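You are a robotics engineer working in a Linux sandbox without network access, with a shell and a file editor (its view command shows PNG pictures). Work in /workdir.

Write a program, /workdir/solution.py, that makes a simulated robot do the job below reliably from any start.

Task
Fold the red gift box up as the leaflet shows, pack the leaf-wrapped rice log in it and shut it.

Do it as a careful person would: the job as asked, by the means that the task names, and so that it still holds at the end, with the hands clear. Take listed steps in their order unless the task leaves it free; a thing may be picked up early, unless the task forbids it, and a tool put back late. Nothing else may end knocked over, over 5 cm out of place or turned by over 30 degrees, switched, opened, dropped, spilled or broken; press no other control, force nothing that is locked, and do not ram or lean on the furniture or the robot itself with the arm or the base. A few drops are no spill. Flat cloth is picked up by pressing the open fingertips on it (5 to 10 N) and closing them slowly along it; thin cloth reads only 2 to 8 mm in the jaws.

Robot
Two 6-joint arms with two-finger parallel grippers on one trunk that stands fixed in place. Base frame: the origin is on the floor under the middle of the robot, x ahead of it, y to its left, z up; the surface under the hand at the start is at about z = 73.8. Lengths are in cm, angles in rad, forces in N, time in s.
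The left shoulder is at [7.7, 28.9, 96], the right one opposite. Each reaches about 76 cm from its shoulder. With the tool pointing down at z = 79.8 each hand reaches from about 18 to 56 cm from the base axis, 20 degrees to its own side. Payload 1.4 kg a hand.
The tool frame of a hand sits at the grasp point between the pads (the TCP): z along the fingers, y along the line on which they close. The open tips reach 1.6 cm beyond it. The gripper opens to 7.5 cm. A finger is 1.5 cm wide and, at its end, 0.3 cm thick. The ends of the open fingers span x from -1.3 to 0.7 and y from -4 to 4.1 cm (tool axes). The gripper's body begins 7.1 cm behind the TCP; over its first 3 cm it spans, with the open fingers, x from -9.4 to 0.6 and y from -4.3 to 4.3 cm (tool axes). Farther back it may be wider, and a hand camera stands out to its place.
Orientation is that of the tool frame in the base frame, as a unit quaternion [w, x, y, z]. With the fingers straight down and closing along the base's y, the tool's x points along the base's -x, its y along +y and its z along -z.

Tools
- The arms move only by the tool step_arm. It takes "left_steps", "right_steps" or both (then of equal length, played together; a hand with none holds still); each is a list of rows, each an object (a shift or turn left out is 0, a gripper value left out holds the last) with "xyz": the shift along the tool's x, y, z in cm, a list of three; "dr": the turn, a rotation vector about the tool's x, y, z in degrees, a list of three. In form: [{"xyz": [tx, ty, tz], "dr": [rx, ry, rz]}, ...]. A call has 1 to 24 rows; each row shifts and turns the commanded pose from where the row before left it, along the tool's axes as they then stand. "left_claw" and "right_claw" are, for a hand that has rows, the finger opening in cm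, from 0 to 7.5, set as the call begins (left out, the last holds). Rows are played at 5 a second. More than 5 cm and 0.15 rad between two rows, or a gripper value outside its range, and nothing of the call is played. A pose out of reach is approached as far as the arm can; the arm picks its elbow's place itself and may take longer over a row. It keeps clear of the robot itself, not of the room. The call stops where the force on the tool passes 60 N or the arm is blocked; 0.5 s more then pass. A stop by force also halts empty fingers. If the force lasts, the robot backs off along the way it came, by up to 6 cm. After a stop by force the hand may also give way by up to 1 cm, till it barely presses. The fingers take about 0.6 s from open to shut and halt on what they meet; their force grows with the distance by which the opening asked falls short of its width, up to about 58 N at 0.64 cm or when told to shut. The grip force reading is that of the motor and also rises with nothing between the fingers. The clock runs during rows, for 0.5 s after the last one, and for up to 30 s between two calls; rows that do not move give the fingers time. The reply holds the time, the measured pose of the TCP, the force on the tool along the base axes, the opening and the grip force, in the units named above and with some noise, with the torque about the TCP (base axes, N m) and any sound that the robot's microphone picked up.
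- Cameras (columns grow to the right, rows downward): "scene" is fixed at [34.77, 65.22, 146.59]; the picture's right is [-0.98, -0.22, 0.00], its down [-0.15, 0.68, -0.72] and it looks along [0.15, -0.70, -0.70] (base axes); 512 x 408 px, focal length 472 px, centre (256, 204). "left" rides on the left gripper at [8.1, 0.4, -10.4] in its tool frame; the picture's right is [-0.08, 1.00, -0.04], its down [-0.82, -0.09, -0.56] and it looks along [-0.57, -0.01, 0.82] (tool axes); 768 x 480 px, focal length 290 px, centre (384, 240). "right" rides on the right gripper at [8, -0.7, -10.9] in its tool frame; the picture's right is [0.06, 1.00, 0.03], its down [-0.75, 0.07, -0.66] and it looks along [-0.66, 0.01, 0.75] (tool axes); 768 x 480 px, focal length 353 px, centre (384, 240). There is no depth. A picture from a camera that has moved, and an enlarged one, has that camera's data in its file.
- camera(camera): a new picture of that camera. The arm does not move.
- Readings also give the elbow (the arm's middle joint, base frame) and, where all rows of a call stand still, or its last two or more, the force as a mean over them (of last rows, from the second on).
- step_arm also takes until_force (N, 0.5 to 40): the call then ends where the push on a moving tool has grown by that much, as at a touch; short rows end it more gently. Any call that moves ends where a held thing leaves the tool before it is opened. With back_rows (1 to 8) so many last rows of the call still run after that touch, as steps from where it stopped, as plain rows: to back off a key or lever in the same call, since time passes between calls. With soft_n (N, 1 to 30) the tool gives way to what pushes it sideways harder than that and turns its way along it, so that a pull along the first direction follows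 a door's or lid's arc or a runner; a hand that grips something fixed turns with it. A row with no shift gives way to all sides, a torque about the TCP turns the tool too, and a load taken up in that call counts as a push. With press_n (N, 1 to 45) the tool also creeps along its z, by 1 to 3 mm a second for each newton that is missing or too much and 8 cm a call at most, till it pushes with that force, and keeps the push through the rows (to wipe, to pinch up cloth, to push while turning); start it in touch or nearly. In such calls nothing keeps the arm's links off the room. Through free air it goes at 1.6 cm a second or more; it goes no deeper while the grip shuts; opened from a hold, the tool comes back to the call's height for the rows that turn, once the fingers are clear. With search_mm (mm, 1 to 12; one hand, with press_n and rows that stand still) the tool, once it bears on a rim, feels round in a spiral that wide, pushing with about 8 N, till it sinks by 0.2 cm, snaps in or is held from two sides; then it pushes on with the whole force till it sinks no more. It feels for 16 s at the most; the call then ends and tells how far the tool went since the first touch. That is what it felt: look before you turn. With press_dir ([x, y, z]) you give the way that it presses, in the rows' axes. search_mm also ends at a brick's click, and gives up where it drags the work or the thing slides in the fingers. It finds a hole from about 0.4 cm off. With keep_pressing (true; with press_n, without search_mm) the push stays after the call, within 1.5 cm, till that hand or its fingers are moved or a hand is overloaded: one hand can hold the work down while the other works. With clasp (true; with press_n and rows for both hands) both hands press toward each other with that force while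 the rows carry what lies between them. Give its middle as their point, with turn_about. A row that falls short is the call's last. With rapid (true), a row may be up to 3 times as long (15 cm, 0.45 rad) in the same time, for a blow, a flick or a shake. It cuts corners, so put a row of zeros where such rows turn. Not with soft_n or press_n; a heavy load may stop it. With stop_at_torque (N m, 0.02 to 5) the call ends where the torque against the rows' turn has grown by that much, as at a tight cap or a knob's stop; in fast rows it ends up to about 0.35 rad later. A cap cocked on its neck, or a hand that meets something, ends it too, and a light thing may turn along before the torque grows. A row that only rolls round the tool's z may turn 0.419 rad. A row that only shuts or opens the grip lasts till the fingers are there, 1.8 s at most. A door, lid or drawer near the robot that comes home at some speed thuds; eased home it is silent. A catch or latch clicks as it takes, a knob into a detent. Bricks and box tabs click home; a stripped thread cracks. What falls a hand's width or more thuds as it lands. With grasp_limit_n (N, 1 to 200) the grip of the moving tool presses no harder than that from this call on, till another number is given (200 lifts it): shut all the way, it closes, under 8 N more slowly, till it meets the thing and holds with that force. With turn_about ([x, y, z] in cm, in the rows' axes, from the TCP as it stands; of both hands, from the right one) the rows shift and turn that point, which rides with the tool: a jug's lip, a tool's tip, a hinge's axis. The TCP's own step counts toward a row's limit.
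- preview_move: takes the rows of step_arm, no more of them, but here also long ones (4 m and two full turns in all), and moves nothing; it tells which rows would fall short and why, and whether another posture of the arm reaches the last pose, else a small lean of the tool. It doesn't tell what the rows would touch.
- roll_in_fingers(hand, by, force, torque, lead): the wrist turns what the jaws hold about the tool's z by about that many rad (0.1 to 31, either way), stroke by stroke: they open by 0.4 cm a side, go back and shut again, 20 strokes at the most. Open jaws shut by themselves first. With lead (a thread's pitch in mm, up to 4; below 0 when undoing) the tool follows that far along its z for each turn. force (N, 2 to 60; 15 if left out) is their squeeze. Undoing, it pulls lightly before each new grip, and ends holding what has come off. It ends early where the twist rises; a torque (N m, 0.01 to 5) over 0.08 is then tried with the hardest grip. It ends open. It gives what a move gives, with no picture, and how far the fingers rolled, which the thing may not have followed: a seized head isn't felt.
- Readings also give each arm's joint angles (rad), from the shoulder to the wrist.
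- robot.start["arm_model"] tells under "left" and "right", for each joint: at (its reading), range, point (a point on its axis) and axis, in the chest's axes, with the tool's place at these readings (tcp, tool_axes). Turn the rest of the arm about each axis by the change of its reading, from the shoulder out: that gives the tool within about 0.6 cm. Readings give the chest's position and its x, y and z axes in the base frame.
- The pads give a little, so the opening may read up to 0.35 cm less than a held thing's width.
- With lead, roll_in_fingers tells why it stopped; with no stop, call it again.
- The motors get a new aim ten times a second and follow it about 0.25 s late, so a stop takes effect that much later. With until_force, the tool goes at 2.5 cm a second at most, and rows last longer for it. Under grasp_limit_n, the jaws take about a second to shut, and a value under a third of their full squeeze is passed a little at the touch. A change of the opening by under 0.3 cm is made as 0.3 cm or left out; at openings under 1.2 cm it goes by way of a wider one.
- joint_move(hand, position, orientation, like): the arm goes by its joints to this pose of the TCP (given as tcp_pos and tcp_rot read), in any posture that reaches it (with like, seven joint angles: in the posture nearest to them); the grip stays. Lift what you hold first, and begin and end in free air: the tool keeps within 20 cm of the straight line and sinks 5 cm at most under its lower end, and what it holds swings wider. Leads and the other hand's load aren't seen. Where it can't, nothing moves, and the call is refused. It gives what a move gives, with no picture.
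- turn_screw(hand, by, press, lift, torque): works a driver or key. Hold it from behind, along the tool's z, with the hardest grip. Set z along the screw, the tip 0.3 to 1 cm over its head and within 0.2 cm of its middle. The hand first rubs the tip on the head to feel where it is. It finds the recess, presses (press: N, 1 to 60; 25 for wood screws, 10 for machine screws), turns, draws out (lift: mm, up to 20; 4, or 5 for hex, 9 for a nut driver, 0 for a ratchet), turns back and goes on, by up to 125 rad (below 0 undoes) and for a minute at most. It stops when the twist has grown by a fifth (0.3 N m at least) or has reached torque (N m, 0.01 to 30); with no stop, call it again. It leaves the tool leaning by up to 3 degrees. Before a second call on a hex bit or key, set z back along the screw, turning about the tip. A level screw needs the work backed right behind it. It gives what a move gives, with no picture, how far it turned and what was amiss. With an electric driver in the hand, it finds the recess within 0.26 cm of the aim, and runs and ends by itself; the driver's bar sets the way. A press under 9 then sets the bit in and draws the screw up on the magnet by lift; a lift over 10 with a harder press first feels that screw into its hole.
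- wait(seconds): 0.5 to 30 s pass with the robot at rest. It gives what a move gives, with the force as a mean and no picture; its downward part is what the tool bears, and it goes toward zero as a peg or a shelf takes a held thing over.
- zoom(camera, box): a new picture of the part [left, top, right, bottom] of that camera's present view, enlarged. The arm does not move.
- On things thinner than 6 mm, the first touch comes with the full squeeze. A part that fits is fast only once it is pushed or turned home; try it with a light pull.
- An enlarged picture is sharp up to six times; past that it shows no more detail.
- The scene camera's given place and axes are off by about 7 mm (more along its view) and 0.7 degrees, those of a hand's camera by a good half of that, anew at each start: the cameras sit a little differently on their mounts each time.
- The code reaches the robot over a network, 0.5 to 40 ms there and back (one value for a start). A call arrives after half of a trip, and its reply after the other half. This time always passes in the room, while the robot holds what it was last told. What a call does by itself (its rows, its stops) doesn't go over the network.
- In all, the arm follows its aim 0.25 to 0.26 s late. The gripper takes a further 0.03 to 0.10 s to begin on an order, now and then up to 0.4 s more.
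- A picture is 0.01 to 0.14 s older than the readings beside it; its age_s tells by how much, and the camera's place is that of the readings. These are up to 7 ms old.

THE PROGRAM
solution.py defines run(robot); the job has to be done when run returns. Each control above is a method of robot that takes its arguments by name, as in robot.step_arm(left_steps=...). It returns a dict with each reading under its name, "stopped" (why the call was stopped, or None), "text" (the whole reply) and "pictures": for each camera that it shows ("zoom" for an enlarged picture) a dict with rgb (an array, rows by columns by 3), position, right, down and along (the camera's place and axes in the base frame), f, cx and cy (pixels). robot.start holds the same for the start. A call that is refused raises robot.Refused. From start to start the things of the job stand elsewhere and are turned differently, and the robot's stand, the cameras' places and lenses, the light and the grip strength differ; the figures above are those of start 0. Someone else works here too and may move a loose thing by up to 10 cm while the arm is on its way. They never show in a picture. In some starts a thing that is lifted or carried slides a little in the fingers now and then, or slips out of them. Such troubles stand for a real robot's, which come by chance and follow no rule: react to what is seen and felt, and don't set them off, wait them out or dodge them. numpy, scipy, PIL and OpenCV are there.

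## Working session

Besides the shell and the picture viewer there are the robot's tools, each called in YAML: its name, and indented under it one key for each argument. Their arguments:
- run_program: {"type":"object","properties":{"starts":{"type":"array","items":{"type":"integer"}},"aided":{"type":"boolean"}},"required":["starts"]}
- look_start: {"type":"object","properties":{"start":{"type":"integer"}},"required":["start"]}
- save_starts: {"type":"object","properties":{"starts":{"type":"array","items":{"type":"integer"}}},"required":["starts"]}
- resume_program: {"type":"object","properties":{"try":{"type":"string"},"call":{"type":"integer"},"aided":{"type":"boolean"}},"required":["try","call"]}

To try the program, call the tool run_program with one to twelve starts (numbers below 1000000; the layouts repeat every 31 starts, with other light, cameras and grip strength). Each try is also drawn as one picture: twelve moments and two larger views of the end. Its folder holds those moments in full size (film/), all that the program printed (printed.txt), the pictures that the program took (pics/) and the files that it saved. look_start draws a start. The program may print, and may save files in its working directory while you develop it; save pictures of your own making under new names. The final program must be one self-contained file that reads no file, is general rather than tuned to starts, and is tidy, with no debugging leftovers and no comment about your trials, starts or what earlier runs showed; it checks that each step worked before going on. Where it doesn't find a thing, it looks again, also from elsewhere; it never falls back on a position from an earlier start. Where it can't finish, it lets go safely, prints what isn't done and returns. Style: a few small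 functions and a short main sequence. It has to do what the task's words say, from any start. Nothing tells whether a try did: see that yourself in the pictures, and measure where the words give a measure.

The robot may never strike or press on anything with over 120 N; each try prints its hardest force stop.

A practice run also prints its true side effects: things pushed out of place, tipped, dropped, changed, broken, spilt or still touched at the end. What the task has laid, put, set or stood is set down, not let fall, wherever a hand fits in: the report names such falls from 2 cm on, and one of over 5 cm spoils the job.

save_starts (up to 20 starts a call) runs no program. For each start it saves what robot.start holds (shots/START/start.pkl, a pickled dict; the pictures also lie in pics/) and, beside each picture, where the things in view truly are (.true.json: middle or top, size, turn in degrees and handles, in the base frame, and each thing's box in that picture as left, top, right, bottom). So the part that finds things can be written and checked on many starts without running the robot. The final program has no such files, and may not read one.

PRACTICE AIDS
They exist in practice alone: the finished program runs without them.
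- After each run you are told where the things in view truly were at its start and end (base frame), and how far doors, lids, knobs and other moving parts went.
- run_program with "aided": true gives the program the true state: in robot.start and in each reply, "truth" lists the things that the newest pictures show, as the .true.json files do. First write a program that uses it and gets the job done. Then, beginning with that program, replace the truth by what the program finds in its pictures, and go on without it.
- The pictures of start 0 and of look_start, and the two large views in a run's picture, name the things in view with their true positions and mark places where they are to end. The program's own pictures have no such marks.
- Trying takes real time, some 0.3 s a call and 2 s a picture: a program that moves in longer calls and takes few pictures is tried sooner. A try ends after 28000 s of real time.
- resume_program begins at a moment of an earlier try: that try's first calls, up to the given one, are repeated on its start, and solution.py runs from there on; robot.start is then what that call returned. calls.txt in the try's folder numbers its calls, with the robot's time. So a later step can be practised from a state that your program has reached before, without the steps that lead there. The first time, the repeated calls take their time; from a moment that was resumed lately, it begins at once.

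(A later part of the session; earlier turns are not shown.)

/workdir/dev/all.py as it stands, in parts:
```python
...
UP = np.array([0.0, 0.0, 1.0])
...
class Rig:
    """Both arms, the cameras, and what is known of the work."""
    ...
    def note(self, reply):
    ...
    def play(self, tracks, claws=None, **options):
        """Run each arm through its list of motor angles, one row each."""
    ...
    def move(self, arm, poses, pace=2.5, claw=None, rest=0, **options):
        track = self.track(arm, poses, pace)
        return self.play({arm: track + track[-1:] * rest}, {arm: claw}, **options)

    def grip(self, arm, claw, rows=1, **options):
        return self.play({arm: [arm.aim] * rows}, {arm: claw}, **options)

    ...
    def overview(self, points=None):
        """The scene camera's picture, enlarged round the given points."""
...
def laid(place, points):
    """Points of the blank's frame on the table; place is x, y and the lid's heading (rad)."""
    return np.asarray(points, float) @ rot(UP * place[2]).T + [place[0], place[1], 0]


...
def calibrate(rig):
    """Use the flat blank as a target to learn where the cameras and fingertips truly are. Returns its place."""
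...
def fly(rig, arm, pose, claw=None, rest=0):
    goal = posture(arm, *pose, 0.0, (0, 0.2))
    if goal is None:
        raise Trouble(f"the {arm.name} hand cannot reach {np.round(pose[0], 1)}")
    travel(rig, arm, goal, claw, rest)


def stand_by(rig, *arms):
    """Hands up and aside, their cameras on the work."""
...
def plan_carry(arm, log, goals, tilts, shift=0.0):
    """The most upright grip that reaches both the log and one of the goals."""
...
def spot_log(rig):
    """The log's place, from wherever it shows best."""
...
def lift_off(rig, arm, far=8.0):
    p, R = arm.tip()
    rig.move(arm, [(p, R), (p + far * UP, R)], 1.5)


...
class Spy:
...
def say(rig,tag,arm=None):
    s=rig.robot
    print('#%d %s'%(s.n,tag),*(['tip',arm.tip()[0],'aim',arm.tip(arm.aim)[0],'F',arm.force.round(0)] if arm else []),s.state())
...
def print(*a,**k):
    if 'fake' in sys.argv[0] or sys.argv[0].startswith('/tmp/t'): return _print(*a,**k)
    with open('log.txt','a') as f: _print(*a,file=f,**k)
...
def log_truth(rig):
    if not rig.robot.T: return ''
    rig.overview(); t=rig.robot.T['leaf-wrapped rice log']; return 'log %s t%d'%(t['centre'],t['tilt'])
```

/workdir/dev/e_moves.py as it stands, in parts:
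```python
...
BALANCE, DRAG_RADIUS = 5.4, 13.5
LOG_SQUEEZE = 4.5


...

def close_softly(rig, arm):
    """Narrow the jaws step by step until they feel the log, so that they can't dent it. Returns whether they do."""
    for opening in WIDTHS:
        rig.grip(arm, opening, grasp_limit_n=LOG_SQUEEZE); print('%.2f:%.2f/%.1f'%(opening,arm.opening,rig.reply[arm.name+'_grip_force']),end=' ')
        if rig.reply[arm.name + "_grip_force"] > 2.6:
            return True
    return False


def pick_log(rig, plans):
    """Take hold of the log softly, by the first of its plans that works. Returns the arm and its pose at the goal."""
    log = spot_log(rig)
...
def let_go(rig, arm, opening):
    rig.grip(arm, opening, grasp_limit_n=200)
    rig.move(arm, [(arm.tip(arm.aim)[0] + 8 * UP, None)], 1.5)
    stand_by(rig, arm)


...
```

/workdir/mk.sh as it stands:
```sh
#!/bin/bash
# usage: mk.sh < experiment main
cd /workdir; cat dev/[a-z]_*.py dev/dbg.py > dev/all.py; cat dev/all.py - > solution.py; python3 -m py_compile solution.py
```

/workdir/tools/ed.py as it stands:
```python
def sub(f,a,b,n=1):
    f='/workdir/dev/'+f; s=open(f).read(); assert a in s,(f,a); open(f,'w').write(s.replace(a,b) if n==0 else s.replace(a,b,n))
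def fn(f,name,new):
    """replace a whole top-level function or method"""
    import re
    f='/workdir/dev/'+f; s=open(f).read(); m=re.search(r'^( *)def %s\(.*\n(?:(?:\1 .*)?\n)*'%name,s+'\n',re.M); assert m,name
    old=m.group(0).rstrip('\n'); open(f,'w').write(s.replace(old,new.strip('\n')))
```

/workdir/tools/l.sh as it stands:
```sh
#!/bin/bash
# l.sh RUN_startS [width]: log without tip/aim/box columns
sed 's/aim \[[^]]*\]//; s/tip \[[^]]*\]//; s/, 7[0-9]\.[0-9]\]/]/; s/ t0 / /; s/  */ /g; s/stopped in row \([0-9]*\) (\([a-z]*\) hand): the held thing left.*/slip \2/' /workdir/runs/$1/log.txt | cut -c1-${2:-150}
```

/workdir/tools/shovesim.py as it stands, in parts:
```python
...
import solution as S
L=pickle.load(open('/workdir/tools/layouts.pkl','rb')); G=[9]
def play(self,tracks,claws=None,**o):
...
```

```bash
cd /workdir && tools/l.sh 093_start8 300 | sed 's/ box .*//'
```

```text
5.15:5.09/0.0 4.70:4.70/0.1 5.07:5.09/0.1 4.62:4.54/0.5 4.99:4.94/0.2 4.54:4.56/0.0 4.91:4.94/0.0 4.46:4.34/2.8 #55 up 4 4.32 2.7 log [54.7, -6.7] t1 F [ 0. 2. -3.]
5.15:5.21/0.0 4.70:4.70/0.0 5.07:5.09/0.0 4.62:4.61/0.1 4.99:5.02/0.0 4.54:4.51/0.4 4.91:4.92/0.1 4.46:4.44/1.1 4.83:4.85/0.0 !! 75 slip right
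4.38:4.39/2.4 4.75:4.80/0.3 4.30:4.34/2.9 #82 up 200 4.34 2.7 log [54.6, -6.7] t1 F [-0. -1. -4.]
5.15:5.26/0.1 4.70:4.56/0.8 5.07:5.06/0.1 4.62:4.49/0.7 4.99:4.99/0.0 4.54:4.54/0.0 4.91:4.94/0.0 4.46:4.34/0.0 4.83:4.85/0.0 4.38:4.25/0.6 4.75:4.75/0.2 4.30:4.15/0.9 4.67:4.66/0.1 4.22:4.08/1.9 4.59:4.58/0.1 4.14:4.03/2.1 4.51:4.54/0.0 4.06:4.10/1.3 4.43:4.39/0.0 3.98:3.94/9.2 !! 113 slip right
#117 up 4 3.84 9.8 log [54.7, -6.7] t2 F [-1. -0. -4.]
5.28:5.26/0.1 4.96:4.85/0.0 4.64:4.56/0.1 4.32:4.18/0.8 4.00:3.91/6.2 #134 up 4 3.91 6.4 log [54.7, -6.7] t1 F [-0. 1. -4.]
5.28:5.40/0.0 4.96:4.99/0.0 4.64:4.70/0.3 4.32:4.30/0.1 4.00:4.03/2.4 3.68:3.84/2.6 5.28:5.28/0.1 4.96:4.87/0.1 4.64:4.56/0.1 4.32:4.27/0.1 4.00:4.03/2.4 3.68:3.84/5.9 #167 up 4 3.82 5.1 log [54.4, -6.6] t2 F [-2. 0. -4.]
5.18:5.09/0.3 4.86:4.70/0.1 4.54:4.61/0.1 4.22:4.20/0.0 3.90:3.94/2.5 3.58:3.79/6.2 #191 up 4 3.79 6.2 log [54.3, -6.8] t2 F [ 0. 0. -3.]
5.18:5.09/0.0 4.86:4.70/0.2 4.54:4.61/0.1 4.22:4.20/0.0 !! 206 slip right
3.90:3.89/0.1 3.58:3.53/1.4 5.18:5.09/0.0 4.86:4.70/0.1 4.54:4.39/0.2 4.22:4.30/0.1 3.90:3.89/0.5 !! 228 slip right
3.58:3.58/0.0 5.18:5.09/0.2 4.86:4.68/0.0 4.54:4.37/0.0 4.22:4.08/0.2 3.90:3.79/0.1 3.58:3.48/0.1 5.18:5.28/0.0 4.86:4.87/0.0 4.54:4.58/0.0 4.22:4.27/0.0 3.90:3.98/0.1 3.58:3.67/0.1 5.18:5.28/0.1 4.86:4.87/0.0 4.54:4.58/0.0 4.22:4.27/0.1 3.90:3.98/0.0 3.58:3.60/0.6 5.18:5.28/0.0 4.86:4.99/0.0 4.54:4
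```

```bash
cd /workdir; for p in "092_start8 45 64 77 90 103 116" "092_start11 45 58 71 84 97 110" "092_start27 48"; do set -- $p; d=$1; shift; for c in $@; do awk -v c=$c '$1==c-1{t=$2} $1==c{printf "%s:%.1f ",c,$2-t}' runs/$d/calls.txt; done; echo; done
cat > /tmp/main.py <<'E'
@guarded
def run(robot):
    rig=Rig(Spy(robot)); RIG[:]=[rig]; arm=rig.right
    def rd(): print('%.1f:%.2f/%.1f'%(rig.reply['time']-t0,arm.opening,rig.reply['right_grip_force']),end=' ')
    for lim in (1,2,4,7):
        t0=rig.reply['time']; print(lim,end=' ')
        rig.play({arm:[arm.aim+0.01]},{arm:0},grasp_limit_n=lim); rd()
        for _ in range(5): rig.note(rig.robot.wait(seconds=0.5)); rd()
        print(); rig.play({arm:[arm.aim-0.01]*3},{arm:7.5},grasp_limit_n=200)
    t0=rig.reply['time']; rig.play({arm:[arm.aim+0.01]},{arm:4.2},grasp_limit_n=4); rd()
    for _ in range(4): rig.note(rig.robot.wait(seconds=0.5)); rd()
    print(); rig.grip(arm,7.5,grasp_limit_n=200)
    calibrate(rig); log=spot_log(rig); stand_by(rig)
    for shift in (0,3,-3):
        p,R=plan_carry(arm,log,[log],(0,),shift)[0]
        fly(rig,arm,(p+8*UP,R),7.5); rig.move(arm,[(p,R)],1.5,rest=1)
        for k in range(10):
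            rig.grip(arm,5.3,grasp_limit_n=200); t0=rig.reply['time']
            rig.grip(arm,0,grasp_limit_n=3.5); rd()
        print(); rig.grip(arm,7.5,grasp_limit_n=200); lift_off(rig,arm)
    rig.overview(laid(log,[(-8,-5,0),(8,5,4),(-8,5,0),(8,-5,4)]))
E
./mk.sh < /tmp/main.py
```

```text
45:2.6 64:2.9 77:3.0 90:2.9 103:3.1 116:3.7 
45:2.8 58:3.0 71:3.2 84:3.0 97:3.2 110:3.2 
48:2.7 
```

run_program:
  starts: [8]

```text
start 8: the program ran to its end; ended at 182 s after 149 calls; force stops 0; side effects: none; picture: runs/094_start8/film.png
truly, at the start (base frame, cm): red gift box middle [33.5, 9.3, 74.0], turned -85.0 degrees; leaf-wrapped rice log middle [54.9, -6.5, 76.1], turned -104.0 degrees; red gift box inside top [33.9, 9.3, 74.1], turned -85.0 degrees; red gift box left outer wall middle [32.4, 21.2, 74.0], turned to -0.0 degrees (shut 90.0, open 0.0); red gift box left wall top middle [32.1, 24.2, 74.0], turned to -0.0 degrees (shut 90.0, open 0.0); red gift box left inner wall middle [31.9, 27.2, 74.0], turned to -0.0 degrees (shut 90.0, open 0.0); red gift box left back ear middle [40.2, 21.0, 74.0], turned to 0.0 degrees (shut 90.0, open 0.0); red gift box left front ear middle [24.7, 19.6, 74.0], turned to -0.0 degrees (shut 90.0, open 0.0); red gift box back wall middle [41.4, 10.0, 74.0], turned to -0.0 degrees (shut 90.0, open 0.0); red gift box left lid wing middle [48.4, 21.0, 74.0], turned to 0.0 degrees (shut 90.0, open 0.0); red gift box front wall middle [25.6, 8.6, 74.0], turned to 0.0 degrees (shut 90.0, open 0.0); glass with sweet milk middle [38.2, -46.9, 77.9], turned -87.0 degrees; red gift box lid middle [49.2, 10.7, 74.0], turned to -0.0 degrees (shut 90.0, open 0.0); filter chamber middle [40.9, -37.7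, 76.5], turned -86.0 degrees; red gift box right outer wall middle [34.5, -2.6, 74.0], turned to -0.0 degrees (shut 90.0, open 0.0); red gift box right back ear middle [42.2, -1.1, 74.0], turned to 0.0 degrees (shut 90.0, open 0.0)
truly, at the end (base frame, cm): red gift box middle [33.5, 9.3, 74.0], turned -85.0 degrees; leaf-wrapped rice log middle [54.9, -6.3, 76.1], turned -103.0 degrees; red gift box inside top [33.9, 9.3, 74.1], turned -85.0 degrees; red gift box right lid wing middle [50.2, 0.3, 74.0], turned to 0.0 degrees (shut 90.0, open 0.0); red gift box right back ear middle [42.2, -1.1, 74.0], turned to 0.0 degrees (shut 90.0, open 0.0); red gift box tuck flap middle [56.7, 11.3, 74.0], turned to -0.0 degrees (shut 90.0, open 0.0); red gift box lid middle [49.2, 10.7, 74.0], turned to -0.0 degrees (shut 90.0, open 0.0); red gift box right inner wall middle [35.1, -8.7, 74.0], turned to -0.0 degrees (shut 90.0, open 0.0); red gift box right wall top middle [34.8, -5.7, 74.0], turned to -0.0 degrees (shut 90.0, open 0.0); red gift box back wall middle [41.4, 10.0, 74.0], turned to -0.0 degrees (shut 90.0, open 0.0); red gift box right outer wall middle [34.5, -2.6, 74.0], turned to -0.0 degrees (shut 90.0, open 0.0); gift box leaflet middle [74.5, 13.7, 87.2], turned -91.0 degrees; red gift box left inner wall middle [31.9, 27.2, 74.0], turned to -0.0 degrees (shut 90.0, open 0.0); red gift box left wall top middle [32.1, 24.2, 74.0], turned to -0.0 degrees (shut 90.0, open 0.0); red gift box left front ear middle [24.7, 19.6, 74.0], turned to -0.0 degrees (shut 90.0, open 0.0); red gift box left outer wall middle [32.4, 21.2, 74.0], turned to -0.0 degrees (shut 90.0, open 0.0)
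truly, parts that move: red gift box left outer wall turns from 90 (shut) to 0 (open) degrees: -0 at the start, -0 to -0 on the way, -0 at the end; red gift box left wall top turns from 90 (shut) to 0 (open) degrees: -0 at the start, -0 to -0 on the way, -0 at the end; red gift box left inner wall turns from 90 (shut) to 0 (open) degrees: -0 at the start, -0 to -0 on the way, -0 at the end; red gift box left back ear turns from 90 (shut) to 0 (open) degrees: 0 at the start, 0 to 0 on the way, 0 at the end; red gift box left front ear turns from 90 (shut) to 0 (open) degrees: -0 at the start, -0 to -0 on the way, -0 at the end; red gift box back wall turns from 90 (shut) to 0 (open) degrees: -0 at the start, -0 to -0 on the way, -0 at the end; red gift box left lid wing turns from 90 (shut) to 0 (open) degrees: 0 at the start, 0 to 0 on the way, 0 at the end; red gift box front wall turns from 90 (shut) to 0 (open) degrees: 0 at the start, 0 to 0 on the way, 0 at the end
```

```bash
cd /workdir && tools/l.sh 094_start8 300 | sed 's/ box .*//'; ls runs/094_start8/pics | tail -3
```

```text
1 0.8:6.60/0.1 1.8:5.09/0.0 2.8:3.60/0.0 3.8:1.80/0.0 4.8:0.00/0.0 5.9:0.00/0.1 
2 1.3:5.71/0.1 2.3:4.20/0.1 3.4:2.69/0.1 4.4:1.20/0.1 5.4:0.00/0.0 6.4:0.00/0.1 
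4 1.3:5.86/0.0 2.3:4.37/0.2 3.3:2.86/0.0 4.3:1.10/0.0 5.3:0.00/18.8 6.4:0.00/18.0 
7 0.7:6.55/0.0 1.7:4.87/0.1 2.7:3.31/0.0 3.8:1.82/0.0 4.8:0.10/0.1 5.8:0.10/0.1 
1.3:5.71/0.2 2.4:4.20/0.1 3.4:4.20/0.1 4.4:4.20/0.2 5.4:4.20/0.1 
1.1:4.20/8.5 1.4:4.37/3.0 1.3:4.20/8.6 1.2:4.20/8.1 1.3:4.20/8.1 1.3:4.34/2.4 1.3:4.18/9.1 1.1:4.18/8.9 1.5:4.25/5.3 1.1:4.27/4.4 
1.3:4.32/2.4 1.3:4.15/9.3 1.4:4.32/2.8 1.5:4.22/4.8 1.6:4.25/4.1 1.3:4.25/4.1 1.2:4.15/8.8 1.5:4.10/17.2 1.5:4.13/3.6 1.6:4.13/3.9 
1.3:4.20/3.0 1.3:4.10/5.0 1.5:4.13/4.2 1.4:4.20/2.6 1.5:4.18/2.4 1.4:4.18/2.1 1.3:4.10/5.3 1.4:4.13/3.9 1.3:4.13/3.8 1.3:4.20/2.5 
086_scene.png
175_zoom.json
175_zoom.png
```

```bash
cd /workdir; python3 - <<'E'
import sys; sys.path.insert(0,'/workdir/tools')
from ed import *
fn('e_moves.py','close_softly','''
def close_softly(rig, arm):
    """Narrow the jaws a millimetre at a time until they hold the log, so that they can't crush it. Returns whether they do."""
    for opening in np.arange(4.8, 3.85, -0.1):
        for claw in (opening + 0.33, opening):
            rig.grip(arm, claw + 0.1 * (claw > opening), grasp_limit_n=200)
        print('%.2f:%.2f/%.1f'%(opening,arm.opening,rig.reply[arm.name+'_grip_force']),end=' ')
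        if rig.reply[arm.name + "_grip_force"] > 3:
            return True
    return False
''')
sub('e_moves.py','''        for claw in (opening + 0.33, opening):
            rig.grip(arm, claw + 0.1 * (claw > opening), grasp_limit_n=200)
''','''        for claw in (opening + 0.45, opening):
            rig.grip(arm, claw, grasp_limit_n=200)
''')
sub('e_moves.py','\nLOG_SQUEEZE = 4.5','')
E
cat > /tmp/main.py <<'E'
@guarded
def run(robot):
    rig=Rig(Spy(robot)); RIG[:]=[rig]
    calibrate(rig); spot=spot_log(rig)
    for k in range(8):
        arm,(p,R)=pick_log(rig,lambda log:[(rig.right,plan_carry(rig.right,log,[spot],(0,10,-10,20,-20)))])
        rig.move(arm,[(p+3.5*UP,R)],1.2,rest=5); say(rig,'up %.2f %.1f %s'%(arm.opening,rig.reply[arm.name+'_grip_force'],log_truth(rig)),arm)
        rig.move(arm,[(p,R)],1.2,rest=1); let_go(rig,arm,6.5)
E
./mk.sh < /tmp/main.py
```

```text
(no output)
```

run_program:
  starts: [8]
  aided: true

```text
start 8: the program ran to its end; ended at 431 s after 388 calls; force stops 0; side effects: rice log broken; picture: runs/095_start8/film.png
truly, at the start (base frame, cm): red gift box middle [33.5, 9.3, 74.0], turned -85.0 degrees; leaf-wrapped rice log middle [54.9, -6.5, 76.1], turned -104.0 degrees; red gift box inside top [33.9, 9.3, 74.1], turned -85.0 degrees; red gift box left outer wall middle [32.4, 21.2, 74.0], turned to -0.0 degrees (shut 90.0, open 0.0); red gift box left wall top middle [32.1, 24.2, 74.0], turned to -0.0 degrees (shut 90.0, open 0.0); red gift box left inner wall middle [31.9, 27.2, 74.0], turned to -0.0 degrees (shut 90.0, open 0.0); red gift box left back ear middle [40.2, 21.0, 74.0], turned to 0.0 degrees (shut 90.0, open 0.0); red gift box left front ear middle [24.7, 19.6, 74.0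], turned to -0.0 degrees (shut 90.0, open 0.0); red gift box back wall middle [41.4, 10.0, 74.0], turned to -0.0 degrees (shut 90.0, open 0.0); red gift box left lid wing middle [48.4, 21.0, 74.0], turned to 0.0 degrees (shut 90.0, open 0.0); red gift box front wall middle [25.6, 8.6, 74.0], turned to 0.0 degrees (shut 90.0, open 0.0); glass with sweet milk middle [38.2, -46.9, 77.9], turned -87.0 degrees; red gift box lid middle [49.2, 10.7, 74.0], turned to -0.0 degrees (shut 90.0, open 0.0); filter chamber middle [40.9, -37.7, 76.5], turned -86.0 degrees; red gift box right outer wall middle [34.5, -2.6, 74.0], turned to -0.0 degrees (shut 90.0, open 0.0); red gift box right back ear middle [42.2, -1.1, 74.0], turned to 0.0 degrees (shut 90.0, open 0.0)
truly, at the end (base frame, cm): red gift box middle [33.5, 9.3, 74.0], turned -85.0 degrees; leaf-wrapped rice log middle [54.6, -7.9, 76.1], turned -99.0 degrees; red gift box inside top [33.9, 9.3, 74.1], turned -85.0 degrees; red gift box left inner wall middle [31.9, 27.2, 74.0], turned to -0.0 degrees (shut 90.0, open 0.0); red gift box left wall top middle [32.1, 24.2, 74.0], turned to -0.0 degrees (shut 90.0, open 0.0); red gift box left outer wall middle [32.4, 21.2, 74.0], turned to -0.0 degrees (shut 90.0, open 0.0); red gift box left front ear middle [24.7, 19.6, 74.0], turned to -0.0 degrees (shut 90.0, open 0.0); red gift box left back ear middle [40.2, 21.0, 74.0], turned to 0.0 degrees (shut 90.0, open 0.0); filter chamber middle [40.9, -37.7, 76.5], turned -86.0 degrees; red gift box front wall middle [25.6, 8.6, 74.0], turned to 0.0 degrees (shut 90.0, open 0.0); red gift box right inner wall middle [35.1, -8.7, 74.0], turned to -0.0 degrees (shut 90.0, open 0.0); glass with sweet milk middle [38.2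, -46.9, 77.9], turned -87.0 degrees; red gift box back wall middle [41.4, 10.0, 74.0], turned to -0.0 degrees (shut 90.0, open 0.0); red gift box right wall top middle [34.8, -5.7, 74.0], turned to -0.0 degrees (shut 90.0, open 0.0); red gift box left lid wing middle [48.4, 21.0, 74.0], turned to 0.0 degrees (shut 90.0, open 0.0); red gift box right front ear middle [26.7, -2.4, 74.0], turned to -0.0 degrees (shut 90.0, open 0.0)
truly, parts that move: red gift box left outer wall turns from 90 (shut) to 0 (open) degrees: -0 at the start, -0 to -0 on the way, -0 at the end; red gift box left wall top turns from 90 (shut) to 0 (open) degrees: -0 at the start, -0 to -0 on the way, -0 at the end; red gift box left inner wall turns from 90 (shut) to 0 (open) degrees: -0 at the start, -0 to -0 on the way, -0 at the end; red gift box left back ear turns from 90 (shut) to 0 (open) degrees: 0 at the start, 0 to 0 on the way, 0 at the end; red gift box left front ear turns from 90 (shut) to 0 (open) degrees: -0 at the start, -0 to -0 on the way, -0 at the end; red gift box back wall turns from 90 (shut) to 0 (open) degrees: -0 at the start, -0 to -0 on the way, -0 at the end; red gift box left lid wing turns from 90 (shut) to 0 (open) degrees: 0 at the start, 0 to 0 on the way, 0 at the end; red gift box front wall turns from 90 (shut) to 0 (open) degrees: 0 at the start, 0 to 0 on the way, 0 at the end
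```

```bash
cd /workdir && tools/l.sh 095_start8 300 | sed 's/ box .*//; s/ F \[.*//'
```

```text
4.80:4.80/0.1 4.70:4.70/0.1 4.60:4.61/0.7 4.50:4.51/0.3 4.40:4.27/4.6 #57 up 4.27 5.1 log [54.6, -6.7] t2
4.80:4.75/0.0 4.70:4.66/0.7 4.60:4.56/0.6 4.50:4.49/0.6 4.40:4.42/1.5 !! 79 slip right
4.30:4.22/6.4 #84 up 4.20 6.9 log [54.6, -6.8] t2
4.80:4.80/0.0 4.70:4.70/0.2 4.60:4.61/1.2 4.50:4.54/0.9 4.40:4.30/4.9 #106 up 4.27 4.5 log [54.7, -6.6] t2
4.80:4.78/0.1 4.70:4.68/0.2 4.60:4.58/0.1 4.50:4.51/0.5 4.40:4.44/1.4 !! 128 slip right
4.30:4.25/5.7 #133 up 4.25 5.2 log [54.7, -6.7] t2
4.80:4.80/0.1 4.70:4.70/0.1 4.60:4.61/0.4 4.50:4.51/1.2 4.40:3.91/22.1 #155 up 4.42 0.1 log [54.7, -6.9]
4.80:4.80/0.0 4.70:4.70/0.1 4.60:4.61/0.1 4.50:4.51/0.3 4.40:4.39/0.2 4.30:4.30/0.0 4.20:4.20/0.0 4.10:4.10/0.8 4.00:4.03/0.6 !! 185 slip right
3.90:3.82/4.7 #190 up 3.82 4.5 log [54.6, -6.8] t2
4.80:4.80/0.0 4.70:4.70/0.1 4.60:4.61/0.1 4.50:4.51/0.3 4.40:4.39/0.0 4.30:4.30/0.1 4.20:4.20/0.1 4.10:4.10/0.3 4.00:3.96/0.1 3.90:3.86/0.0 4.80:4.75/0.0 4.70:4.66/0.0 4.60:4.56/0.1 4.50:4.46/0.1 4.40:4.37/0.1 4.30:4.27/1.0 4.20:4.18/0.2 4.10:4.08/0.2 4.00:3.98/0.5 3.90:3.89/0.3 4.80:4.80/0.1 4.70:4
```

```bash
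cd /workdir && ls && wc -l dev/*.py
```

```text
__pycache__
bak
dev
mk.sh
pics
runs
shots
solution.py
start0
tools
   294 dev/a_core.py
  1780 dev/all.py
   220 dev/b_flat.py
   218 dev/c_box.py
    70 dev/d_things.py
   119 dev/dbg.py
   252 dev/e_moves.py
   270 dev/f_fold.py
    94 dev/g_lid.py
   243 dev/h_steps.py
  3560 total
```

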